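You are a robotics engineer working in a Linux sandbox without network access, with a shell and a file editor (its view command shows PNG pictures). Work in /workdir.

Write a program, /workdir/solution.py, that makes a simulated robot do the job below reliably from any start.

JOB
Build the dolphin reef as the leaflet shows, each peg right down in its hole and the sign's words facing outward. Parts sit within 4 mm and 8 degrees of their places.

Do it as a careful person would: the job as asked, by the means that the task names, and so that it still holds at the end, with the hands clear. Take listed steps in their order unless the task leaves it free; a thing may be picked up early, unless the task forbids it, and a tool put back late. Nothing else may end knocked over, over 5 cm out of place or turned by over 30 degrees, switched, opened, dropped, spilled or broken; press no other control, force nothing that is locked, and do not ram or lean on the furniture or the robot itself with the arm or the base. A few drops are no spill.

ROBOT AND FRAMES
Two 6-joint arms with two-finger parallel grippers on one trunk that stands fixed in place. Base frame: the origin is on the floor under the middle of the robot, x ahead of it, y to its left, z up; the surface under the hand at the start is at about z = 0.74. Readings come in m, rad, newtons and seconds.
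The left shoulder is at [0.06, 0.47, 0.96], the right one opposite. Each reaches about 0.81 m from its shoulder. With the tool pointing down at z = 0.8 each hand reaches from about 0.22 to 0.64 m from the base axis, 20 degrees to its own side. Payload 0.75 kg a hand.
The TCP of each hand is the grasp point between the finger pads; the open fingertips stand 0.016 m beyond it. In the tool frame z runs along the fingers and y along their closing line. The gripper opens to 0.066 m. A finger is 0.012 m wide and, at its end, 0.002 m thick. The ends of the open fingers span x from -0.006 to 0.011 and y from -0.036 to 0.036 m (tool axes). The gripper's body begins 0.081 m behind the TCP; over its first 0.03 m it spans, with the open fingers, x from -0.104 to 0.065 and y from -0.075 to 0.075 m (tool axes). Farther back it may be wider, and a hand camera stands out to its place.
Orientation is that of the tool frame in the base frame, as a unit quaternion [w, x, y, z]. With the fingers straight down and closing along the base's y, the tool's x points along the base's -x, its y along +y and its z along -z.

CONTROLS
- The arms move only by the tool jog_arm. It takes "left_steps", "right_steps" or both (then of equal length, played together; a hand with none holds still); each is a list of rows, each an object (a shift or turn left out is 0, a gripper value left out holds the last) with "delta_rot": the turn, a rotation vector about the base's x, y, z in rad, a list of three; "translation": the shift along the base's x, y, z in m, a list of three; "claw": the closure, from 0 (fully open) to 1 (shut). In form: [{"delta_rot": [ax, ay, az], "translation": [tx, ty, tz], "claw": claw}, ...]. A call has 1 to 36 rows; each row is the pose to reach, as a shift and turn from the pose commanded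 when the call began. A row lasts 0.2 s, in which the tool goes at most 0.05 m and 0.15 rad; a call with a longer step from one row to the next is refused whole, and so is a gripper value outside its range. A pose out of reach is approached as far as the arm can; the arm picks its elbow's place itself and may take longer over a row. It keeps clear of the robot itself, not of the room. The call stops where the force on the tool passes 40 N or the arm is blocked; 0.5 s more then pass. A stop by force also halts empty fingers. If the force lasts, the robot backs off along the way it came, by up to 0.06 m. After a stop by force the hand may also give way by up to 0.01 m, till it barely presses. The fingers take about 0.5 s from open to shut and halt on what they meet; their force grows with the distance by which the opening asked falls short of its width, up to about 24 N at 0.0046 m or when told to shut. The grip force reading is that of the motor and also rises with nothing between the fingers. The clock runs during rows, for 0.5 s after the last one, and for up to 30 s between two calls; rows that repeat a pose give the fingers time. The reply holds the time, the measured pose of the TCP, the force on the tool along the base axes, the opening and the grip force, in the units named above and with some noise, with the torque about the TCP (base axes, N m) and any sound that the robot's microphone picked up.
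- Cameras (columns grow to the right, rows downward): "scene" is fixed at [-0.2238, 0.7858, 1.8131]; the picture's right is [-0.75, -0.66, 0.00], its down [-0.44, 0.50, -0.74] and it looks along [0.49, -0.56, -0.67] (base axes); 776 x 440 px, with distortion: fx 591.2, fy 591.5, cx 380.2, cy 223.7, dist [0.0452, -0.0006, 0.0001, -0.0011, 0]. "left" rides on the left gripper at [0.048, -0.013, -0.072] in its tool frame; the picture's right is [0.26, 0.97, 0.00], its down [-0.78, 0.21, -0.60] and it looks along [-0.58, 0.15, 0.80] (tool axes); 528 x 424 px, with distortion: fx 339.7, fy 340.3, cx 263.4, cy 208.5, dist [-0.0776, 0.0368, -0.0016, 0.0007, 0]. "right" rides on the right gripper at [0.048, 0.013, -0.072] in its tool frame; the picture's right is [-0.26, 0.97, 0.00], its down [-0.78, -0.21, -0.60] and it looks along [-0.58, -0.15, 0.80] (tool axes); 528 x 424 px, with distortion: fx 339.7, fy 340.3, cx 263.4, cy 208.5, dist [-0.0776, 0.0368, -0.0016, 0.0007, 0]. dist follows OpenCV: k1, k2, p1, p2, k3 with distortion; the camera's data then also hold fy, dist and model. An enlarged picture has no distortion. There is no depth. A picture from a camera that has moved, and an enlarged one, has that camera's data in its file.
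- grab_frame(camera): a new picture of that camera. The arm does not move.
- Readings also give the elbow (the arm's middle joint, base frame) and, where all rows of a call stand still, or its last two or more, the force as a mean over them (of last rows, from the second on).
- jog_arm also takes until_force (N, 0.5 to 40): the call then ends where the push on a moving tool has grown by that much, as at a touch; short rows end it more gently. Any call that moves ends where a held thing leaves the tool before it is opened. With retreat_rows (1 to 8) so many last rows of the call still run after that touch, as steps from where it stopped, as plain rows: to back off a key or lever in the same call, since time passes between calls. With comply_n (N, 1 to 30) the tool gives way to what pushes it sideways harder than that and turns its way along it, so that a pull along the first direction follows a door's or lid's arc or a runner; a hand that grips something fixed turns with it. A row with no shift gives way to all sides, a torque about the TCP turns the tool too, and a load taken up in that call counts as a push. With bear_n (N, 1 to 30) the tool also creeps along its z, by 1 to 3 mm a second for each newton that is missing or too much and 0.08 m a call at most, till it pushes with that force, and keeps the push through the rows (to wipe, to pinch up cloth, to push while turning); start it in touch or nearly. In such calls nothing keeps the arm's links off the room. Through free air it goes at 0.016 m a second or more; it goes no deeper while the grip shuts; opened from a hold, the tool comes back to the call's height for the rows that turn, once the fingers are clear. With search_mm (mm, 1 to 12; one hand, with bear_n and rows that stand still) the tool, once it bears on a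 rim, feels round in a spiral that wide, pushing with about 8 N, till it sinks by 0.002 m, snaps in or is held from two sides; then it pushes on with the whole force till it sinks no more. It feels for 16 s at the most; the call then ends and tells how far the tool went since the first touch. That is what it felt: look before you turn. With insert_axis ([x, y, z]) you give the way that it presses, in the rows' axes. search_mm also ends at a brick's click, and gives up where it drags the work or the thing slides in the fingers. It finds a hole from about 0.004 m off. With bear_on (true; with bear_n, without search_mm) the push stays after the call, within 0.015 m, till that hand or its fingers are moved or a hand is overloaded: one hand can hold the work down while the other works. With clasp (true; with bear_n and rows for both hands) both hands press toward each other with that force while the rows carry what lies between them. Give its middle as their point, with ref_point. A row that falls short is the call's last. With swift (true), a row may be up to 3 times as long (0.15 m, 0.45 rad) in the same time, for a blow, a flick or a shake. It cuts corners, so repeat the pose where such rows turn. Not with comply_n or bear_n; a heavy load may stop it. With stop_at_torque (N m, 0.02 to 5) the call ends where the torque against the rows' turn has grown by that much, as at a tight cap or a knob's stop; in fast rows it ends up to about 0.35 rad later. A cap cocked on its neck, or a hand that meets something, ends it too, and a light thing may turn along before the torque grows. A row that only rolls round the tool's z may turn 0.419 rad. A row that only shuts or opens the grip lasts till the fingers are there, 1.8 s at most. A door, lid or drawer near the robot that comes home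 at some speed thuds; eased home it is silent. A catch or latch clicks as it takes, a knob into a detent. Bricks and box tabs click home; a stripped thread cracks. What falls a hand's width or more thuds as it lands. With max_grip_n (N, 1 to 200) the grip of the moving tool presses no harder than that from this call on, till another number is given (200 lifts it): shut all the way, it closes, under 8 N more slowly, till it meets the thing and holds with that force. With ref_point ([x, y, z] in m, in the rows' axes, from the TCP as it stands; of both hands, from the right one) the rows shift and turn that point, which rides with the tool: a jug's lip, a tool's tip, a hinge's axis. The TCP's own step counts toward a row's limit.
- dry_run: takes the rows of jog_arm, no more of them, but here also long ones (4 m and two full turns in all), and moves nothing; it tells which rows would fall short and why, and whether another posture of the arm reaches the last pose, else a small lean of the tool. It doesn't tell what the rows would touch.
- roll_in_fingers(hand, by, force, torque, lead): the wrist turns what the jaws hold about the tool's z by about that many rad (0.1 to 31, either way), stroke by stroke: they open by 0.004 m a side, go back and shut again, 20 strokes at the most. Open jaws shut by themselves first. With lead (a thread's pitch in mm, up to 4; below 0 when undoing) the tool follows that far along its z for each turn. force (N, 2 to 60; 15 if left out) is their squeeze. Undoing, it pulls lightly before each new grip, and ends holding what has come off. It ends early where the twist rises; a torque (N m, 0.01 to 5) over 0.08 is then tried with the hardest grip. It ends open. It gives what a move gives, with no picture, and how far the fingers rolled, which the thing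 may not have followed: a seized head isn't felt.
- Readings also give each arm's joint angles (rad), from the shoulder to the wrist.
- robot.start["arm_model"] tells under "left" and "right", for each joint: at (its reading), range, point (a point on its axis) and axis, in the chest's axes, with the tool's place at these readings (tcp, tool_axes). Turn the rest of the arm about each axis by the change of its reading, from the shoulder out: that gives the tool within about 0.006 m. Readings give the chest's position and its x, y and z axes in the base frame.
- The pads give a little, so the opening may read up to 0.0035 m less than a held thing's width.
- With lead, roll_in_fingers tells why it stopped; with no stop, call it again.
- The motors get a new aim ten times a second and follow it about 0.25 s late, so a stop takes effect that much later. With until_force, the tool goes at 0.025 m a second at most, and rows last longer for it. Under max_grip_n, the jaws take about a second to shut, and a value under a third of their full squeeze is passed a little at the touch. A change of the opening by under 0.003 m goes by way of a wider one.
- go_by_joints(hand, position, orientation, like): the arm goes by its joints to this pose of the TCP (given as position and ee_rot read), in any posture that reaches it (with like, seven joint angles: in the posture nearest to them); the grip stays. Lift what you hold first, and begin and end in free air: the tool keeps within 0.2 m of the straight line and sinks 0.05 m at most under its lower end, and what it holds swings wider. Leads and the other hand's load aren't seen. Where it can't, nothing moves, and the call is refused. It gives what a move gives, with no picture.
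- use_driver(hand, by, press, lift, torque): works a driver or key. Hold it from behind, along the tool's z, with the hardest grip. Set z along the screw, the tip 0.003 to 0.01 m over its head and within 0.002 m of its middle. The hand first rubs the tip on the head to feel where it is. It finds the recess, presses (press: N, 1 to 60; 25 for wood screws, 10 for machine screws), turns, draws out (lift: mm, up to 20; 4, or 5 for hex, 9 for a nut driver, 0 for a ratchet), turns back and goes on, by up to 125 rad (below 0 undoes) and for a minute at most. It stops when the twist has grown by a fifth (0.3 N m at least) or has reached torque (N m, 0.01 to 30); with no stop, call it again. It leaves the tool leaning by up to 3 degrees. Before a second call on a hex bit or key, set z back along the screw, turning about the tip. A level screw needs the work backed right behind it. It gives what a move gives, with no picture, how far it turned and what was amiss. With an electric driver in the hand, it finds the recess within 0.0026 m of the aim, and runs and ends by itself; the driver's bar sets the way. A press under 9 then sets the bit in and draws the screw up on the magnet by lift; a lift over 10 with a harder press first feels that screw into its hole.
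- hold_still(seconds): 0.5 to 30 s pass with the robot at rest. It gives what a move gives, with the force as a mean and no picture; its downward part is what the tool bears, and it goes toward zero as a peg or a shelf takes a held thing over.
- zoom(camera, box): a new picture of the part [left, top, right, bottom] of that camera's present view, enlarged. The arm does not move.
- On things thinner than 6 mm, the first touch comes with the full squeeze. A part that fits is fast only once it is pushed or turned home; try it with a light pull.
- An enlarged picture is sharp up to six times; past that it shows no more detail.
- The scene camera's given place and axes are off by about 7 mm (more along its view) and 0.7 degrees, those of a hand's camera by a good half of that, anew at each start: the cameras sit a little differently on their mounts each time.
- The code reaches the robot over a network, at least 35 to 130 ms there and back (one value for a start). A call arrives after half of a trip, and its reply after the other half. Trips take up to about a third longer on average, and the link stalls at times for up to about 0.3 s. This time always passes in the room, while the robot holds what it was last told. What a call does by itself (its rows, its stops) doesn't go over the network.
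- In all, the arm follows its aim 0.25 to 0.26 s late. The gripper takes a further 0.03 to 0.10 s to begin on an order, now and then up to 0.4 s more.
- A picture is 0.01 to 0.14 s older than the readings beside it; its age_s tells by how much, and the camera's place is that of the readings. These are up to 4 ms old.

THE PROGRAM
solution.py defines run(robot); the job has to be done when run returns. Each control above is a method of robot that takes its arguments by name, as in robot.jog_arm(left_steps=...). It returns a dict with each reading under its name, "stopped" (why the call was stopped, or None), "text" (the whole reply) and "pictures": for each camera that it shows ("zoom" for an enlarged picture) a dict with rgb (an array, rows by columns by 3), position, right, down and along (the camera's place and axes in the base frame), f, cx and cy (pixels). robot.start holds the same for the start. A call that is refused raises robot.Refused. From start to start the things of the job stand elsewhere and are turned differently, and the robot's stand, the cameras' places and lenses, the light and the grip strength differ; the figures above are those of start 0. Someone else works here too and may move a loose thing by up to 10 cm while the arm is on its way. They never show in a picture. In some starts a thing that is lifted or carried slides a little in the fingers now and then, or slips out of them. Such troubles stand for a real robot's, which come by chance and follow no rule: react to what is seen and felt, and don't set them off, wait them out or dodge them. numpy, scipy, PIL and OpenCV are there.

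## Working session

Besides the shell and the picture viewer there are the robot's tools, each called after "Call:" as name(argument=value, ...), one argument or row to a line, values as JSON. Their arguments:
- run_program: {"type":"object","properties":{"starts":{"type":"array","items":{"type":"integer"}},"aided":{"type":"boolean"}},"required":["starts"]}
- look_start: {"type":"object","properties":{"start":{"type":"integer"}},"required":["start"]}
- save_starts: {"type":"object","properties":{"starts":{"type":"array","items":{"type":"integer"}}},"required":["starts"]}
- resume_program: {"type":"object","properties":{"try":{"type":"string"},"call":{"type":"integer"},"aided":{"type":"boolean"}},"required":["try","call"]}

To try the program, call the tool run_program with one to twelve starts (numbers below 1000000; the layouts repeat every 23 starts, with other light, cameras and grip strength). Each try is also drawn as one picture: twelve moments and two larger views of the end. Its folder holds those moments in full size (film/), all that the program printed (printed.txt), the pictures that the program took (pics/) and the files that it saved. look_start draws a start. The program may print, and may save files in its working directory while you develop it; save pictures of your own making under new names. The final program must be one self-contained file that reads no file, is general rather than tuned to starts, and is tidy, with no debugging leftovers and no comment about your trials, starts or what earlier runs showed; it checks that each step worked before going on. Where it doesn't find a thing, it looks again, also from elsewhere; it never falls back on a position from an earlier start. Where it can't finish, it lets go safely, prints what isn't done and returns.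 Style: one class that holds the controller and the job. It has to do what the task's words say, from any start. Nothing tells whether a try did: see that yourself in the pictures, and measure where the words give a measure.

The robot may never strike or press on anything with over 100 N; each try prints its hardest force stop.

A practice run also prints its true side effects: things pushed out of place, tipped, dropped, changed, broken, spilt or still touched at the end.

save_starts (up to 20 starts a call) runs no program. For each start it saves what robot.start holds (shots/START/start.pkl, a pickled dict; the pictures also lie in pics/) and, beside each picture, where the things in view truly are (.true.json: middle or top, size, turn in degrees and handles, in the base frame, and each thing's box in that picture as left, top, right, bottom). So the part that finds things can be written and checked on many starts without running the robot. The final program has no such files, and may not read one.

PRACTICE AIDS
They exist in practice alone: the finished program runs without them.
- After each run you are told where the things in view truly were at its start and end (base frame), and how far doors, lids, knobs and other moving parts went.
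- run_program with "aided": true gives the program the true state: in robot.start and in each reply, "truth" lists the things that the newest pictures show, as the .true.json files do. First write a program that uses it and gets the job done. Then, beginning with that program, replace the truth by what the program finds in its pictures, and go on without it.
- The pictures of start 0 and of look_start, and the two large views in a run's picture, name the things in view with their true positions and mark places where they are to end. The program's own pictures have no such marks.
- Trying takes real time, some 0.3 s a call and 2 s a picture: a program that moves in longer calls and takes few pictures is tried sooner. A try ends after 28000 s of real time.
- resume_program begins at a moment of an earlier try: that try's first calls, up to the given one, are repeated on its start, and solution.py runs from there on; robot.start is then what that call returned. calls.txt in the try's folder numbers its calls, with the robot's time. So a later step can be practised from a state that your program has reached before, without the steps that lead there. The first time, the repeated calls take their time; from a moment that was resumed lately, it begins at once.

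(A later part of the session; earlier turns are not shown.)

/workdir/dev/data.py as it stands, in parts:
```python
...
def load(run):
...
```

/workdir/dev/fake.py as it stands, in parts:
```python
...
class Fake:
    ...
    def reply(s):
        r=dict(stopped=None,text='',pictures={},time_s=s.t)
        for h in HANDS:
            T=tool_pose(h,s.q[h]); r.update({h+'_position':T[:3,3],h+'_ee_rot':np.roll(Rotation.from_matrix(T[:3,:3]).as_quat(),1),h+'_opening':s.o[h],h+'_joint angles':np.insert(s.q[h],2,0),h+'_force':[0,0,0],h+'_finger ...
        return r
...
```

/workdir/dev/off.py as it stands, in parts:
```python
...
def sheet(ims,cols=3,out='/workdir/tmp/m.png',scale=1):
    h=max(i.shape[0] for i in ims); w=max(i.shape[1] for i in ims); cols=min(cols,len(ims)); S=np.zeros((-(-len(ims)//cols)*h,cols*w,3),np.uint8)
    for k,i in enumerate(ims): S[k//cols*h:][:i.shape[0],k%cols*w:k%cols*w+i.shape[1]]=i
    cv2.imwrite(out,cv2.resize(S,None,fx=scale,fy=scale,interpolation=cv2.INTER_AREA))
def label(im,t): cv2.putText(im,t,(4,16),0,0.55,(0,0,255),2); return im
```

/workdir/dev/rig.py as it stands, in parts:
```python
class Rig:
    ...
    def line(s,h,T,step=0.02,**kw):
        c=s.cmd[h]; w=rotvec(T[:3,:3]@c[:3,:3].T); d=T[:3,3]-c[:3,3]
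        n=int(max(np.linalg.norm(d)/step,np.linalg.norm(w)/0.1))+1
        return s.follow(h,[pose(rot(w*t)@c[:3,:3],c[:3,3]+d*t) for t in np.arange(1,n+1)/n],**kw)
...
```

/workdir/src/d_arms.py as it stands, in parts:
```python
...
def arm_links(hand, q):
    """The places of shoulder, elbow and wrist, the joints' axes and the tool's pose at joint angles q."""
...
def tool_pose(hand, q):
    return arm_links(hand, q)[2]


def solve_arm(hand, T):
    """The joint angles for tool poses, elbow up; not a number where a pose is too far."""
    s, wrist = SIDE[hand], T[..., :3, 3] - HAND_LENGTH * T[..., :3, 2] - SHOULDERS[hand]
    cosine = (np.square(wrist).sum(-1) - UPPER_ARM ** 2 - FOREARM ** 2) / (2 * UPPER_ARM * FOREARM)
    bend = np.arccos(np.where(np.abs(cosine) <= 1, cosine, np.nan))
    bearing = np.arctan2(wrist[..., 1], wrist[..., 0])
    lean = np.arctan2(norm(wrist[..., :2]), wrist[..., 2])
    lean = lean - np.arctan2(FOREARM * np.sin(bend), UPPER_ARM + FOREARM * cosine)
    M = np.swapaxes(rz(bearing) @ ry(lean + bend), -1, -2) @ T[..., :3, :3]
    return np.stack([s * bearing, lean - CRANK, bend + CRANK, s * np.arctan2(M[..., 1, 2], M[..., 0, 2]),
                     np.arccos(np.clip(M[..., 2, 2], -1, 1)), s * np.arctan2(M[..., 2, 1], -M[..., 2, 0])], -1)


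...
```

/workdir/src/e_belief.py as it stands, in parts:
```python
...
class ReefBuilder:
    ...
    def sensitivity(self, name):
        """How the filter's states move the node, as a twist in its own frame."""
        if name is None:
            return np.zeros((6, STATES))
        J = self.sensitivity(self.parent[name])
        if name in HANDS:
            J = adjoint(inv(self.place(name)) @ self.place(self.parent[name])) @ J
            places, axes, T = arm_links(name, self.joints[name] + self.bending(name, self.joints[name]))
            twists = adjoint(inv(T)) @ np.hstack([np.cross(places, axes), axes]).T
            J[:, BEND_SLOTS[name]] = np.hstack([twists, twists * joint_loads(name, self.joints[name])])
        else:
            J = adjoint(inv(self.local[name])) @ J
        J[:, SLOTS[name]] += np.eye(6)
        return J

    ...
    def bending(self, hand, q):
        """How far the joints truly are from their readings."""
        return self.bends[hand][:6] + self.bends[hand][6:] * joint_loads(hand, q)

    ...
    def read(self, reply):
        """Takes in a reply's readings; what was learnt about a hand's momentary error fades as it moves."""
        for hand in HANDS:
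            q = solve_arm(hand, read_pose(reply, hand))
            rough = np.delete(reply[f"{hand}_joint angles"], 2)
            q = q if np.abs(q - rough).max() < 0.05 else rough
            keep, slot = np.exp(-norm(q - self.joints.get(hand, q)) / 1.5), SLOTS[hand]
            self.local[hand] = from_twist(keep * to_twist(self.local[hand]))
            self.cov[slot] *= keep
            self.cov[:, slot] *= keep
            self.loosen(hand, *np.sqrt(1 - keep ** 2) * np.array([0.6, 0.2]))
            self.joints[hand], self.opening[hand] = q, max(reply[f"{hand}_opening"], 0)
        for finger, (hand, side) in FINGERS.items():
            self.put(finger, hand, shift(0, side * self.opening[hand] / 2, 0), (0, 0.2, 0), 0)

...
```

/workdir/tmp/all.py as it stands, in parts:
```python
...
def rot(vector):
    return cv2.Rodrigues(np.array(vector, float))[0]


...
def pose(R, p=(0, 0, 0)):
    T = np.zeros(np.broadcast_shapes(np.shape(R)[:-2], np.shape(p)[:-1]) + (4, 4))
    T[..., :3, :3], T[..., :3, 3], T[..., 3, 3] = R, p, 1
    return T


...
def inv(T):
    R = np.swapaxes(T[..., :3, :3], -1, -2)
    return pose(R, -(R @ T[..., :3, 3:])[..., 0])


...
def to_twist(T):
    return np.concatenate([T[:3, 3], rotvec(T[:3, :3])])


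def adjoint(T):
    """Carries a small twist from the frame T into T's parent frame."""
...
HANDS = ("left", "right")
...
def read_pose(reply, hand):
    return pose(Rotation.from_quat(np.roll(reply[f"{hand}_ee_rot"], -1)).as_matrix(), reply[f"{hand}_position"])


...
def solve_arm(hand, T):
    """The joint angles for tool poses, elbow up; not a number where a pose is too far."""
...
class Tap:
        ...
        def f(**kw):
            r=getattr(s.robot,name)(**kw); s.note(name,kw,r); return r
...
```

```bash
cd /workdir && cat dev/harness.py dev/e5.py dev/e6.py dev/fake.py dev/off.py dev/sh.py
```

```text
import pickle,time,copy,os,traceback
np.set_printoptions(precision=1,suppress=True,linewidth=200)
TN={'green seaweed':'seaweed','pegged turtle':'turtle','title sign':'sign','large leaping dolphin':'large dolphin','medium leaping dolphin':'medium dolphin','small leaping dolphin':'small dolphin','reef base':'base'}
def tname(t): return ('coral board' if t['centre'][1]>0 else 'dolphin board') if t['name']=='drying board' else TN.get(t['name'],t['name'])
def tw(T): x=to_twist(T); return np.r_[x[:3]/MM,x[3:]/DEG]
class Tap:
    def __init__(s,robot):
        s.robot=robot; s.start=robot.start; s.Refused=robot.Refused; s.log=[]; s.truth={}; s.note('start',{},robot.start)
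    def note(s,name,kw,r):
        o={k:v for k,v in r.items() if k!='pictures'}; o['pictures']={c:{k:v for k,v in p.items() if k!='rgb'} for c,p in r.get('pictures',{}).items()}
        s.log.append((name,kw,o))
        if 'left_position' in r: s.last=r
        for t in r.get('truth',[]): s.truth[tname(t)]=t
    def __getattr__(s,name):
        def f(**kw):
            r=getattr(s.robot,name)(**kw); s.note(name,kw,r); return r
        return f
def overlay(b,view,names=None,scale=1):
    im=cv2.resize(np.clip(view.image[:,:,::-1],0,255).astype(np.uint8),None,fx=scale,fy=scale,interpolation=cv2.INTER_CUBIC)
    for t in b.traces([view],names or b.things()+list(FINGERS),3/scale):
        u=np.round((t.pixels+.5)*scale-.5).astype(int); im[u[:,1],u[:,0]]=(0,0,255) if t.name=='seaweed' else (0,255,0)
    return im
KEEP=('local','parent','bends','cov','joints','opening','aim','trims')
class Dev(ReefBuilder):
    def __init__(s,robot):
        s.t0=time.time(); s.out=open('dev.txt','w'); s.snaps=[]; super().__init__(Tap(robot))
    def say(s,*a,loud=False):
        t='[%d %.0fs] '%(len(s.robot.log)-1,s.robot.last['time_s'])+' '.join('%.2f'%x if isinstance(x,(float,np.floating)) else str(x) for x in a); s.out.write(t+'\n'); s.out.flush()
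        if loud: print(t)
    def state(s): return copy.deepcopy({k:getattr(s,k) for k in KEEP})
    def look(s,*a,**k):
        v=super().look(*a,**k); v.call=len(s.robot.log)-1; return v
    def fit(s,views,names,*a,**k):
        st=s.state(); cam=views[0].camera; T0={n:s.relative(n,cam)[0] for n in names}; t=time.process_time(); q=super().fit(views,names,*a,**k)
        s.snaps.append(dict(calls=[v.call for v in views],names=list(names),before=st,after={k:v for k,v in s.state().items() if k!='cov'},q=q))
        s.say('  fit#%d'%(len(s.snaps)-1),cam,'; '.join('%s %.2f %s'%(n,v,tw(inv(T0[n])@s.relative(n,cam)[0]) if k<2 else '') for k,(n,v) in enumerate(sorted(q.items(),key=lambda x:list(names).index(x[0])))),'%.1fs'%(time.process_time()-t))
        return q
    def from_truth(s):
        T=s.robot.truth
        for n in SHAPES:
            if n in T and T[n]['tilt']==0 and n not in s.local:
                P=pose(rz(T[n]['yaw']*DEG),T[n]['centre'])@shift(*-s.solids[n].centre); P[2,3]={'base':.782,'coral board':.76,'dolphin board':.76}.get(n,.76+DRYING[n][1][2]*MM if n in DRYING else .753)
                s.put(n,None,P,(1,1,0.05),(0.02,0.02,0.7))
        for p,(n,at) in DRYING.items():
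            if n not in s.local and p in s.local: s.put(n,None,s.place(p)@shift(*-np.array(at)*MM),(1.5,1.5,0.05),(0.02,0.02,0.7))
    def close(s):
        pickle.dump(s.robot.log,open('log.pkl','wb')); pickle.dump(s.snaps,open('snaps.pkl','wb')); print('real %.0f s, cpu %.0f s'%(time.time()-s.t0,time.process_time()))
def run(robot):
    b=Dev(robot)
    try: main(b)
    finally: b.close()
def fingers(h): return [f for f in FINGERS if FINGERS[f][0]==h]
def see(b,h,at=None,size=None,part=None,fing=False):
    v=b.look(h,at,size)
    if fing: b.fit([v],fingers(h))
    b.fit([v],[n for n in b.things() if n!=part and b.parent[n] not in HANDS])
    if part: return b.fit([v],[part]).get(part,0)
def calib(b):
    for h in HANDS: b.take_up_command(h)
    b.from_truth()
    for h in HANDS: b.travel(h,REST[h])
    vs=[b.look('scene',b.middle(n),0.3) for n in FIXTURES if n in b.local]; b.from_truth(); b.fit(vs[:1],['base']); b.fit(vs,b.things())
    for h in HANDS:
        for k,n in enumerate(('base',FIXTURES[1+(h=='right')])):
            b.travel(h,b.viewpoint(h,b.middle(n)[None]+[0,0,0.03],n,0.3,lambda s:3*abs(s[...,2]+0.75))); see(b,h,fing=True); b.from_truth()
        b.travel(h,REST[h])
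def err(b,h,T): return tw(inv(pose(np.eye(3),T[:3,3]))@b.place(h)@inv(pose(T[:3,:3])))
def pick(b,h,part,k):
    g=b.grips[part]; G=g.poses[k]; b.travel(OTHER[h],REST[OTHER[h]])
    b.travel(h,b.joints_for(h,b.place(part)@G@shift(0,0,-0.07))); b.say('pre',err(b,h,b.place(part)@G@shift(0,0,-0.07)))
    see(b,h,part=part,fing=True); b.set_opening(h,g.openings[k]); T=b.place(part)@G
    b.glide(h,T@shift(0,0,-0.04)); b.say('mid',err(b,h,T@shift(0,0,-0.04))); b.glide(h,T,0.008); b.say('at',err(b,h,T))
    for i in range(3):
        if norm(err(b,h,T)[:3])<1.5: break
        b.glide(h,T); b.say('fix',err(b,h,T))
    see(b,h,part=part); b.set_opening(h,0); b.say(part,'closed',b.opening[h]*1000,g.widths[k]*1000,b.robot.last[h+'_finger_force'],loud=True)
    b.attach(part,h); b.glide(h,shift(0,0,0.03)@b.place(h),0.005); b.loosen(part,2,4,G@shift(*FINGERTIP)); see(b,h,part=part,fing=True)
def off(b,part,S): return tw(inv(S@shift(0,0,-PEG_LENGTH))@b.place(part)@shift(0,0,-PEG_LENGTH))
def hover(b,h,part,k,seat):
    G=b.grips[part].poses[k]; o=OTHER[h]; tool=lambda z:seat()@shift(0,0,z)@inv(b.local[part])
    b.travel(h,b.joints_for(h,tool(0.035))); own=unit((seat()-b.place(h+' camera'))[:3,3]*[1,1,0])
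    q=b.viewpoint(o,apply(seat(),block((-.015,.015),(-.008,.008),(.002,.04))),part,0.2,lambda s:2*abs(s@own)+3*abs(s[...,2]+0.45))
    b.travel(o,q); see(b,o)
    for z in (0.035,0.017):
        if z<0.03: b.glide(h,tool(z),0.006)
        see(b,o,apply(seat(),[0,0,0.03]),0.13,part); see(b,h,part=part); b.say('hover',off(b,part,seat()),'in hand',tw(inv(G@shift(*FINGERTIP))@inv(b.local[part])@shift(*FINGERTIP)),loud=z<0.03)
    return tool
def peck(b,h,part,seat,tool):
    for n in range(8):
        for i in range(5):
            b.glide(h,tool(0.015),0.004); e=off(b,part,seat()); b.say(' align',e)
            if norm(e[:2])<0.6: break
        b.glide(h,tool(0.007),0.002); e2=off(b,part,seat()); b.say(' peck',n,i,e[:3],'->',e2,b.robot.last[h+'_force'],loud=True)
        if e2[2]<10.5: return True
def main(b):
    calib(b)
    for part in ('seaweed','short wave','sign','turtle','small dolphin'):
        g=b.grips[part]; best=(np.inf,)
        for h in HANDS:
            for flip in (0,1)[:1+(part in PLANTS)]:
                S=b.seat(part)@pose(rz(np.pi*flip)); c=b.grip_costs(h,part,b.place(part),g)+b.grip_costs(h,part,S,g)+g.costs+g.poses[:,2,0]
                if c.min()<best[0]: best=(c.min(),h,c.argmin(),inv(b.place(LEAFLET[part][0]))@S)
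        if best[0]==np.inf: b.say(part,'no direct plan',loud=True); continue
        c,h,k,loc=best; seat=lambda:b.place(LEAFLET[part][0])@loc; b.say(part,h,c,g.poses[k][:3,2],apply(g.poses[k],FINGERTIP)*1000,loud=True)
        pick(b,h,part,k); tool=hover(b,h,part,k,seat); G=g.poses[k]
        def check(t):
            b.loosen(part,0.5,2,G@shift(*FINGERTIP)); b.loosen(h,1,0.3); L=b.local[part]; see(b,h,part=part); see(b,OTHER[h],apply(seat(),[0,0,0.03]),0.13,part)
            b.say(t,off(b,part,seat()),'slip',tw(inv(shift(*FINGERTIP))@b.local[part]@inv(L)@shift(*FINGERTIP)),loud=True)
        ok=peck(b,h,part,seat,tool); check('after peck')
        b.glide(h,tool(-0.004),0.002); b.say('down',off(b,part,seat()),loud=True); check('after down')
        b.follow(h,[b.joints[h]]); b.attach(part,LEAFLET[part][0]); b.set_opening(h,g.openings[k]); b.glide(h,b.place(h)@shift(0,0,-0.07)); b.set_opening(h,WIDE_OPEN)
        b.loosen(part,(0.3,0.3,1),1); see(b,h,part=part); see(b,OTHER[h],apply(seat(),[0,0,0.03]),0.13,part); b.say('end',off(b,part,seat()),loud=True)
def jac(b,h,part,S):
    q=b.joints[h]; f=lambda q:to_twist(inv(S@shift(0,0,-PEG_LENGTH))@b.true_pose(h,q)@b.local[part]@shift(0,0,-PEG_LENGTH))
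    return f(q),np.array([(f(q+1e-4*e)-f(q))/1e-4 for e in np.eye(6)]).T
def steer(b,h,part,S,gain=0.7,rows=2):
    e,J=jac(b,h,part,S); W=np.array([1,1,0,0.02,0.02,0.03]); free=[0,3,4,5]
    dq=np.zeros(6); dq[free]=np.linalg.lstsq(J[:,free]*W[:,None],-e*W,rcond=None)[0]
    b.send(h,[tool_pose(h,solve_arm(h,b.aim[h])+gain*dq)]*rows)
def main(b):
    calib(b)
    for part in ('turtle',):
        g=b.grips[part]; h='right'; c=b.grip_costs(h,part,b.place(part),g)+b.grip_costs(h,part,b.seat(part),g)+g.costs+g.poses[:,2,0]; k=c.argmin(); seat=lambda:b.seat(part)
        b.say(part,h,c.min(),g.poses[k][:3,2],apply(g.poses[k],FINGERTIP)*1000,loud=True)
        pick(b,h,part,k); tool=hover(b,h,part,k,seat); G=g.poses[k]; E=lambda:off(b,part,seat())
        def check(t):
            b.loosen(part,0.5,2,G@shift(*FINGERTIP)); b.loosen(h,1,0.3); L=b.local[part]; see(b,h,part=part); see(b,OTHER[h],apply(seat(),[0,0,0.03]),0.13,part)
            b.say(t,off(b,part,seat()),'slip',tw(inv(shift(*FINGERTIP))@b.local[part]@inv(L)@shift(*FINGERTIP)),loud=True)
        b.glide(h,tool(0.02))
        for name,f in (('hold',lambda:b.read(b.robot.hold_still(seconds=0.5))),('1row',lambda:b.send(h,[b.aim[h]])),('5row',lambda:b.send(h,[b.aim[h]]*5))):
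            X=[]
            for i in range(10): f(); X.append(E()); b.say(name,X[-1],(b.joints[h]*1000)%100)
            b.say(name,np.std(X,0)*10,loud=True)
        for method in ('steer','search'):
            res=[]
            for trial in range(8):
                b.glide(h,tool(0.016),0.004); t0=b.robot.last['time_s']; e0=E(); b.say(method,trial,e0); r0=time.time()
                if method=='steer':
                    b.glide(h,tool(0.005),0.003); b.say('  touch',E())
                    for i in range(14):
                        if E()[2]<10.5: break
                        steer(b,h,part,seat()); b.say('  steer',E(),b.robot.last[h+'_force'])
                    res.append('%d/%.0f(%.1f,%.1f)'%(i,E()[2],*E()[:2]))
                else:
                    r=b.robot.jog_arm(right_steps=[{}]*3,bear_n=8,search_mm=4,insert_axis=[0,0,-1]); b.read(r); b.say('  ',E(),r['stopped'],r['text'][:200].replace('\n',' '),'...',r['text'][-300:].replace('\n',' '))
                    res.append('%.0fs,%.0fr/%.0f(%.1f,%.1f)'%(r['time_s']-t0,time.time()-r0,E()[2],*E()[:2]))
                    b.aim[h]=read_pose(r,h)
                b.glide(h,tool(0.03),0.005); b.say('  out',E())
                if method=='search': b.take_up_command(h)
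            b.say(method,*res,loud=True); check('check')
from off import *
import json
def truths(s):
    T={}
    for f in glob.glob(f'/workdir/shots/{s}/pics/*.true.json')+glob.glob(f'/workdir/shots/{s}/*.true.json'):
        d=json.load(open(f)); d=d if isinstance(d,list) else d.get('things',d)
        for t in d: T[tname(t)]=t
    return T
class Fake:
    class Refused(Exception): pass
    def __init__(s,n):
        s.start=pickle.load(open(f'/workdir/shots/{n}/start.pkl','rb')); s.start['truth']=list(truths(n).values())
        s.T={h:read_pose(s.start,h) for h in HANDS}; s.o={h:.066 for h in HANDS}; s.q={h:solve_arm(h,s.T[h]) for h in HANDS}; s.t=0
    def to(s,h,T):
        a=solve_arm(h,T); assert np.isfinite(a).all()
        s.q[h]=np.clip(s.q[h],a-friction_lead(h,a,np.ones(6)),a-friction_lead(h,a,-np.ones(6))); s.T[h]=T
    def reply(s):
        r=dict(stopped=None,text='',pictures={},time_s=s.t)
        for h in HANDS:
            T=tool_pose(h,s.q[h]); r.update({h+'_position':T[:3,3],h+'_ee_rot':np.roll(Rotation.from_matrix(T[:3,:3]).as_quat(),1),h+'_opening':s.o[h],h+'_joint angles':np.insert(s.q[h],2,0),h+'_force':[0,0,0],h+'_finger_force':0})
        return r
    def jog_arm(s,**k):
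        for h in HANDS:
            T0=s.T[h]
            for w in k.get(h+'_steps',[]):
                T=pose(rot(w['delta_rot'])@T0[:3,:3],T0[:3,3]+w['translation']); d=to_twist(inv(s.T[h])@T); assert norm(d[:3])<.05 and norm(d[3:])<.15
                s.to(h,T); s.t+=.2
                if 'claw' in w: s.o[h]=.066*(1-w['claw'])
        s.t+=.5; return s.reply()
    def go_by_joints(s,hand,position,orientation,like): s.to(hand,pose(Rotation.from_quat(np.roll(orientation,-1)).as_matrix(),position)); return s.reply()
    def zoom(s,camera,box): return dict(pictures={'zoom':s.start['pictures'][camera]})
import sys,glob; sys.path.insert(0,'/workdir/dev')
from data import load,pic
for f in sorted(glob.glob('/workdir/src/*.py')): pass
SRC=''.join(open(f).read() for f in sorted(glob.glob('/workdir/src/*.py')))+open('/workdir/dev/harness.py').read()
open('/workdir/tmp/all.py','w').write(SRC); exec(compile(SRC,'/workdir/tmp/all.py','exec'))
_df=distance_field
def distance_field(solid):
    import hashlib; f='/workdir/tmp/df_%s.pkl'%hashlib.md5(solid.verts.tobytes()).hexdigest()[:10]
    if not os.path.exists(f): pickle.dump(_df(solid),open(f,'wb'))
    return pickle.load(open(f,'rb'))
class Run:
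    def __init__(s,name):
        s.dir=glob.glob('/workdir/runs/'+name)[-1]; s.L=load(s.dir); st=dict(s.L[0][2]); st['pictures']={c:pic(s.L,0,c) for c in st['pictures']}
        s.b=ReefBuilder(SimpleNamespace(start=st))
        if os.path.exists(s.dir+'/snaps.pkl'): s.snaps=pickle.load(open(s.dir+'/snaps.pkl','rb'))
    def view(s,i):
        c=s.L[i][1]['camera']; return make_view(c if c=='scene' else c+' camera',pic(s.L,i),s.b.whites[c])
    def at(s,k,when='after'):
        s.b.__dict__.update(copy.deepcopy(s.snaps[k]['before'])); s.b.__dict__.update(copy.deepcopy(s.snaps[k][when])); return [s.view(i) for i in s.snaps[k]['calls']]
def sheet(ims,cols=3,out='/workdir/tmp/m.png',scale=1):
    h=max(i.shape[0] for i in ims); w=max(i.shape[1] for i in ims); cols=min(cols,len(ims)); S=np.zeros((-(-len(ims)//cols)*h,cols*w,3),np.uint8)
    for k,i in enumerate(ims): S[k//cols*h:][:i.shape[0],k%cols*w:k%cols*w+i.shape[1]]=i
    cv2.imwrite(out,cv2.resize(S,None,fx=scale,fy=scale,interpolation=cv2.INTER_AREA))
def label(im,t): cv2.putText(im,t,(4,16),0,0.55,(0,0,255),2); return im
from off import *
R=Run(sys.argv[1]); ims=[]
for a in sys.argv[2:]:
    if a[0]=='c': v=R.view(int(a[1:])); ims.append(label(np.clip(v.image[:,:,::-1],0,255).astype(np.uint8),a)); continue
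    for v in R.at(int(a.strip('b')),'before' if 'b' in a else 'after'): ims.append(label(overlay(R.b,v,scale=int(os.environ.get('Z',1))),a))
sheet(ims,int(os.environ.get('C',3)))
```

View /workdir/start0/pics/000_scene.png

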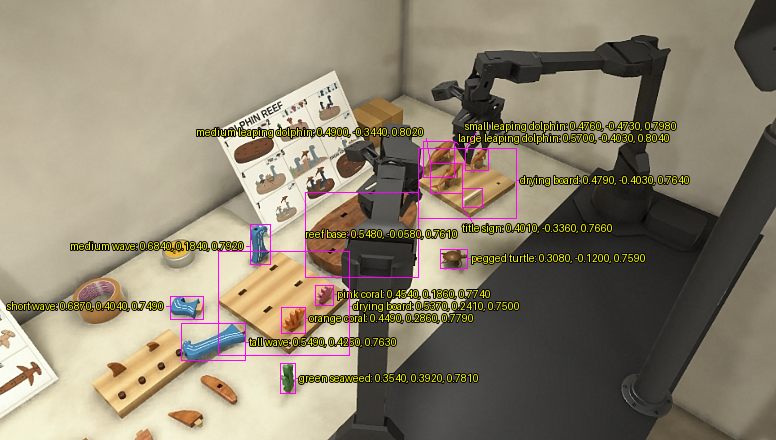

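```bash
cd /workdir && cat dev/data.py && ls runs && cat > dev/fr.py <<'EOF'
from off import *
def series(d):
    L=load(d); aim={h:None for h in HANDS}; out=[]; last=L[0][2]
    for i,(n,kw,r) in enumerate(L):
        if 'left_position' not in r: continue
        for h in HANDS:
            rows=[]
            if n=='go_by_joints' and kw['hand']==h: aim[h]=pose(Rotation.from_quat(np.roll(kw['orientation'],-1)).as_matrix(),kw['position'])
            a0=aim[h]
            if n=='jog_arm' and h+'_steps' in kw and aim[h] is not None:
                rows=[pose(rot(w.get('delta_rot',[0,0,0]))@a0[:3,:3],a0[:3,3]+w.get('translation',[0,0,0])) for w in kw[h+'_steps']]; aim[h]=rows[-1]
                if r['stopped'] or 'bear_n' in kw: aim[h]=None
            if aim[h] is not None and n!='go_by_joints':
                out.append(dict(run=d,i=i,h=h,t0=last['time_s'],t1=r['time_s'],q0=solve_arm(h,read_pose(last,h)),q1=solve_arm(h,read_pose(r,h)),a0=solve_arm(h,a0),a=solve_arm(h,np.array(rows or [a0])),n=len(rows),F=r[h+'_force'],j=np.delete(r[h+'_joint angles'],2)))
        last=r
    return out
if __name__=='__main__':
    S=sum((series(d) for d in sorted(glob.glob('/workdir/runs/00[89]_*')+glob.glob('/workdir/runs/010_*'))),[])
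    pickle.dump(S,open('/workdir/tmp/fr.pkl','wb')); print(len(S))
    W=420;H=300; ims=[]
    for j in range(6):
        im=np.full((H,W,3),255,np.uint8)
        for y in range(-40,41,10): cv2.line(im,(0,int(H/2-y*3.5)),(W,int(H/2-y*3.5)),(200,200,200) if y else (0,0,0))
        for x in (-100,-10,0,10,100): u=int(W/2+np.arcsinh(x/2)*30); cv2.line(im,(u,0),(u,H),(200,200,200))
        for s in S:
            if s['n']:
                d=(s['q1']-s['q0'])[j]*1000; e=(s['a'][-1]-s['q1'])[j]*1000
                if np.isfinite(d+e): cv2.circle(im,(int(W/2+np.arcsinh(d/2)*30),int(H/2-e*3.5)),2,{'10':(255,0,0),'12':(0,150,0),'t9':(0,0,255)}.get(s['run'][-2:],(0,0,0)),-1 if s['h']=='right' else 1)
        ims.append(label(im,'q%d'%j))
    sheet(ims)
EOF
./py dev/fr.py
```

```text
import pickle,glob,json,os,numpy as np,cv2
def load(run):
    if not run.startswith('runs') and not run.startswith('/'): run='runs/'+run
    log=pickle.load(open(run+'/log.pkl','rb'))
    fs=[f for f in sorted(glob.glob(run+'/pics/*.png'),key=lambda f:int(os.path.basename(f).split('_')[0])) if not os.path.basename(f).startswith('000')]
    k=0
    for c,p in log[0][2]['pictures'].items(): p['file']=f'{run}/pics/000_{c}.png'
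    for n,kw,r in log[1:]:
        for c,p in r['pictures'].items():
            p['file']=fs[k] if k<len(fs) else None; k+=1
    return log
def pic(log,i,c=None):
    P=log[i][2]['pictures']; p=dict(P[c] if c else list(P.values())[0])
    p['rgb']=cv2.imread(p['file'])[:,:,::-1].copy(); return p
003_start1
004_start1
005_start0
005_start11
005_start15
005_start18
005_start20
005_start3
005_start4
005_start8
006_start4
006_start7
006_start8
007_start6
008_start12
008_start3
009_start10
009_start12
010_start10
010_start9
1184
```

View /workdir/tmp/m.png

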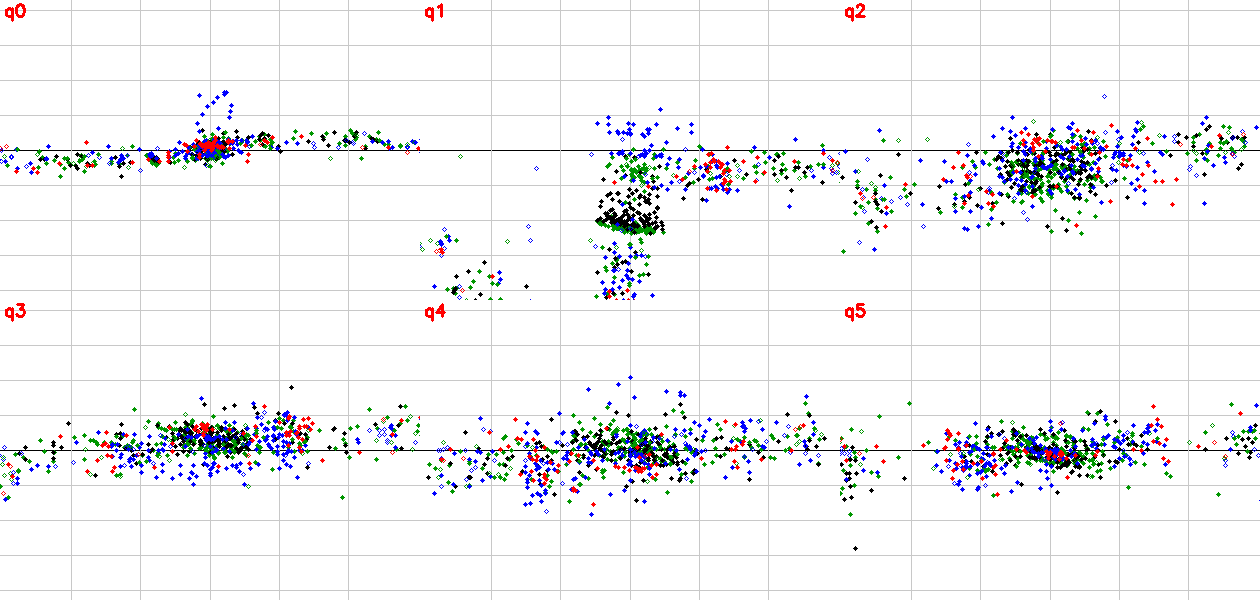

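```bash
cd /workdir && cat > tmp/t.py <<'EOF'
from off import *
np.set_printoptions(precision=2)
L=load('runs/010_start9')
idx=[i for i,l in enumerate(L) if l[0]=='hold_still']
print(idx)
for h in HANDS:
  X=[]
  for i in range(idx[0],idx[0]+30):
    r=L[i][2]; X.append(np.r_[r[h+'_position'],2*np.array(r[h+'_ee_rot']),np.delete(r[h+'_joint angles'],2),solve_arm(h,read_pose(r,h)),r[h+'_elbow']]*1000)
  X=np.array(X); d=np.diff(X,2,axis=0).std(0)/np.sqrt(6); print(h,'pos',d[:3],'rot',d[3:7],'joints',d[7:13],'ik',d[13:19],'elbow',d[19:]); print((X[:,7:13]-X[:,13:19]).mean(0))
  print((X[:12,7:13]-X[0,7:13]).T)
print({k:v for k,v in L[idx[0]][2].items() if k.startswith('right')})
print(L[idx[0]][2]['text'])
z=[l for l in L if l[0]=='zoom' and l[1]['camera']!='scene'][3]; print(z[1],z[2].keys(),z[2]['pictures'])
EOF
./py tmp/t.py
```

```text
[39, 40, 41, 42, 43, 44, 45, 46, 47, 48]
left pos [0.07 0.06 0.04] rot [0.31 0.46 0.22 0.27] joints [0.11 0.42 0.29 0.22 0.24 0.  ] ik [0.14 0.38 0.72 0.51 0.56 0.51] elbow [0.03 0.17 0.15]
[-0.16 -0.37  0.07  1.   -0.08 -1.25]
[[ 0.  0.  0.  1.  1.  1.  1.  1.  1.  1.  1.  1.]
 [ 0.  0.  2.  2.  2.  2.  2.  2.  4.  4.  4.  4.]
 [ 0. -2. -2. -2. -2. -2. -4. -4. -4. -4. -4. -4.]
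 [ 0.  0.  0. -2. -2. -2. -2. -2. -2. -2. -2. -2.]
 [ 0.  0. -2. -2. -2. -2. -2. -2. -2. -2. -2. -2.]
 [ 0.  0.  0.  0.  0.  0.  0.  0.  0.  0.  0.  0.]]
right pos [0.07 0.07 0.11] rot [0.62 0.6  0.71 0.87] joints [0.22 0.58 0.36 0.22 0.24 0.22] ik [0.32 0.74 1.48 1.29 1.5  1.4 ] elbow [0.09 0.13 0.22]
[-0.06 -0.29  0.12 -0.83  0.14  0.16]
[[ 0.  0.  0.  0.  0.  0.  0.  2.  2.  2.  2.  2.]
 [ 0. -2. -2. -3. -3. -3. -5. -5. -5. -7. -7. -7.]
 [ 0. -2. -2. -4. -4. -4. -5. -5. -5. -5. -5. -5.]
 [ 0.  0.  0.  0.  0.  0.  0.  0.  0.  0.  0.  0.]
 [ 0.  0.  0.  0.  1.  1.  1.  1.  1.  1.  1.  1.]
 [ 0.  0.  0.  0.  0.  0.  0.  2.  2.  2.  2.  2.]]
{'right_position': [0.4992, 0.003, 0.8226], 'right_ee_rot': [0.222, -0.664, 0.674, 0.237], 'right_force': [-0.2, -0.8, -6.8], 'right_mean force': [-0.74, -0.83, -7.86], 'right_wrist_torque': [0.16, -0.14, -0.24], 'right_opening': 0.0347, 'right_finger_force': 23.2, 'right_joint angles': [0.67, 0.972, 0.0, 0.939, 0.667, 0.915, -1.22], 'right_elbow': [0.28, -0.295, 1.0799]}
time_s: 81.0
left_position: [0.3981, 0.0002, 0.8691]
left_ee_rot: [0.397, 0.166, 0.899, 0.085]
left_force: [-4.5, 9.4, 3.9]
left_mean force: [-4.46, 10.31, 3.32]
left_wrist_torque: [0.1, 0.04, 0.2]
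left_opening: 0.0661
left_finger_force: 0.2
left_joint angles: [1.189, 0.733, 0.0, 1.323, -0.972, 1.0, 1.344]
left_elbow: [0.1511, 0.2432, 1.143]
right_position: [0.4992, 0.003, 0.8226]
right_ee_rot: [0.222, -0.664, 0.674, 0.237]
right_force: [-0.2, -0.8, -6.8]
right_mean force: [-0.74, -0.83, -7.86]
right_wrist_torque: [0.16, -0.14, -0.24]
right_opening: 0.0347
right_finger_force: 23.2
right_joint angles: [0.67, 0.972, 0.0, 0.939, 0.667, 0.915, -1.22]
right_elbow: [0.28, -0.295, 1.0799]
chest position: [-0.0001, -0.0001, 0.96]
chest axes: [[1.0, 0.0, 0.0], [0.0, 1.0, 0.0], [0.0, 0.0, 1.0]]
{'camera': 'right', 'box': [0, 0, 528, 424]} dict_keys(['stopped', 'text', '0.96 times; it has an f, cx and cy of its own', 'truth', 'pictures']) {'zoom': {'position': array([ 0.39, -0.32,  1.02]), 'right': array([-0.16,  0.85, -0.51]), 'down': array([0.59, 0.5 , 0.64]), 'along': array([ 0.79, -0.19, -0.58]), 'f': 325.0, 'cx': 263.8, 'cy': 207.8, 'age_s': 0.089, 'file': 'runs/010_start9/pics/021_zoom.png'}}
```

```bash
cd /workdir && cat >> dev/off.py <<'EOF'
def plot(curves,W=1200,H=260,title='',dots=True):
    im=np.full((H,W,3),255,np.uint8); X=np.concatenate([np.asarray(c[0],float) for c in curves]); Y=np.concatenate([np.asarray(c[1],float) for c in curves])
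    x0,x1,y0,y1=np.nanmin(X),np.nanmax(X),np.nanmin(Y),np.nanmax(Y); f=lambda x,y:(int(40+(x-x0)/(x1-x0+1e-9)*(W-50)),int(H-18-(y-y0)/(y1-y0+1e-9)*(H-28)))
    def ticks(a,b,n): s=10**np.floor(np.log10((b-a+1e-9)/n)); s*=next(m for m in (1,2,5,10) if (b-a)/(s*m)<=n); return np.arange(np.ceil(a/s),b/s+1e-9)*s
    for y in ticks(y0,y1,8): cv2.line(im,f(x0,y),f(x1,y),(220,220,220)); cv2.putText(im,'%g'%y,(0,f(0,y)[1]+4),0,0.38,(0,0,0))
    for x in ticks(x0,x1,W//60): cv2.line(im,f(x,y0),f(x,y1),(220,220,220)); cv2.putText(im,'%g'%x,(f(x,0)[0]-8,H-3),0,0.38,(0,0,0))
    for (x,y,*o),c in zip(curves,[(255,0,0),(0,150,0),(0,0,255),(0,0,0),(200,0,200),(0,170,220)]*9):
        P=[f(a,b) for a,b in zip(x,y) if np.isfinite(a+b)]
        if not o: cv2.polylines(im,[np.array(P)],False,c)
        for p in P: cv2.circle(im,p,1+bool(o),c,-1)
    cv2.putText(im,title,(50,14),0,0.5,(0,0,0)); return im
EOF
cat > tmp/t.py <<'EOF'
from off import *
S=pickle.load(open('tmp/fr.pkl','rb'))
ims=[]
for h,a,b in (('left',60,200),('right',76,110)):
    s=[x for x in S if x['run'].endswith('010_start9') and x['h']==h and a<x['t1']<b]
    ims.append(plot([([x['t1'] for x in s],[(x['a'][-1]-x['q1'])[j]*1000 for x in s]) for j in range(6)],H=350,title=h+' aim-q: blue,green,red,black,magenta,yellow'))
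sheet(ims,1)
EOF
./py tmp/t.py
```

```text
(no output)
```

View /workdir/tmp/m.png

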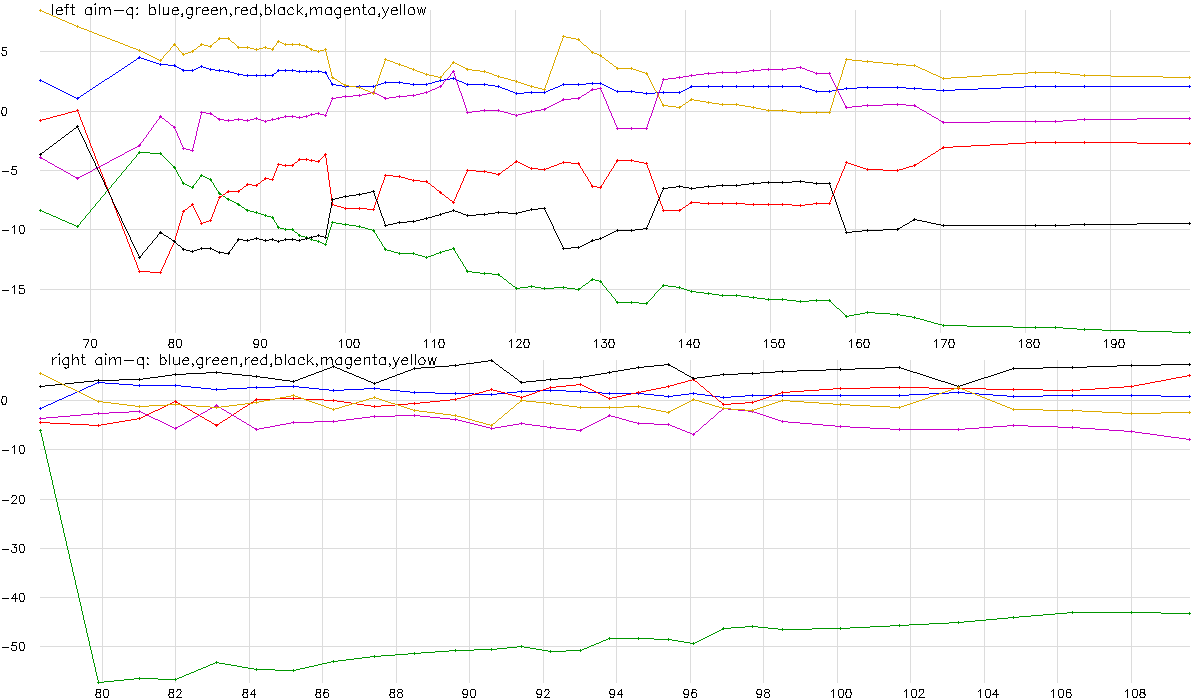

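```bash
cd /workdir && python3 - <<'EOF'
import re
s=open('src/d_arms.py').read()
s=s.replace('''def solve_arm(hand, T):''','''def joint_twists(hand, q):
    """How each joint moves the tool, as twists in the tool's frame."""
    places, axes, T = arm_links(hand, q)
    return adjoint(inv(T)) @ np.hstack([np.cross(places, axes), axes]).T


def read_joints(reply, hand):
    """The joint angles, made finer than their encoders' steps by the reading of the tool's pose."""
    q = np.delete(reply[f"{hand}_joint angles"], 2)
    J, miss = joint_twists(hand, q), to_twist(inv(tool_pose(hand, q)) @ read_pose(reply, hand))
    return q + J.T @ np.linalg.solve(J @ J.T + np.diag(np.repeat([0.2, 3.5], 3) ** 2), miss)


def solve_arm(hand, T):''')
open('src/d_arms.py','w').write(s)
s=open('src/e_belief.py').read()
s=s.replace('''            places, axes, T = arm_links(name, self.joints[name] + self.bending(name, self.joints[name]))
            twists = adjoint(inv(T)) @ np.hstack([np.cross(places, axes), axes]).T
''','''            twists = joint_twists(name, self.joints[name] + self.bending(name, self.joints[name]))
''')
s=s.replace('''            q = solve_arm(hand, read_pose(reply, hand))
            rough = np.delete(reply[f"{hand}_joint angles"], 2)
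            q = q if np.abs(q - rough).max() < 0.05 else rough
''','''            q = read_joints(reply, hand)
''')
open('src/e_belief.py','w').write(s)
s=open('dev/fr.py').read()
s=s.replace("q0=solve_arm(h,read_pose(last,h)),q1=solve_arm(h,read_pose(r,h))","q0=read_joints(last,h),q1=read_joints(r,h),T=read_pose(r,h)").replace('y*3.5','y*sc').replace('e*3.5','e*sc').replace("im=np.full((H,W,3),255,np.uint8)","im=np.full((H,W,3),255,np.uint8); sc=(8,2.3,5,8,8,8)[j]").replace("range(-40,41,10)","range(-60,61,10)")
open('dev/fr.py','w').write(s)
EOF
./py dev/fr.py; cat > tmp/t.py <<'EOF'
from off import *
np.set_printoptions(precision=2)
S=pickle.load(open('tmp/fr.pkl','rb'))
for h in HANDS:
    s=[x for x in S if x['h']==h and x['n']]
    d=np.array([x['q1']-x['j'] for x in s])*1000; r=np.array([to_twist(inv(tool_pose(h,x['q1']))@x['T']) for x in s])*1000
    print(d.mean(0),d.std(0),r.mean(0),r.std(0))
EOF
./py tmp/t.py
```

```text
1184
[ 0.13  0.05 -0.06  0.07 -0.07  0.05] [0.48 0.54 0.43 0.22 0.3  0.07] [-0.02  0.    0.02 -0.24 -0.52 -0.63] [0.05 0.05 0.05 0.85 0.82 0.84]
[-0.01 -0.04 -0.1   0.07 -0.08  0.06] [0.59 0.48 0.4  0.2  0.33 0.08] [-0.01 -0.01  0.01 -0.01 -0.65  0.74] [0.05 0.06 0.05 0.88 0.87 0.93]
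```

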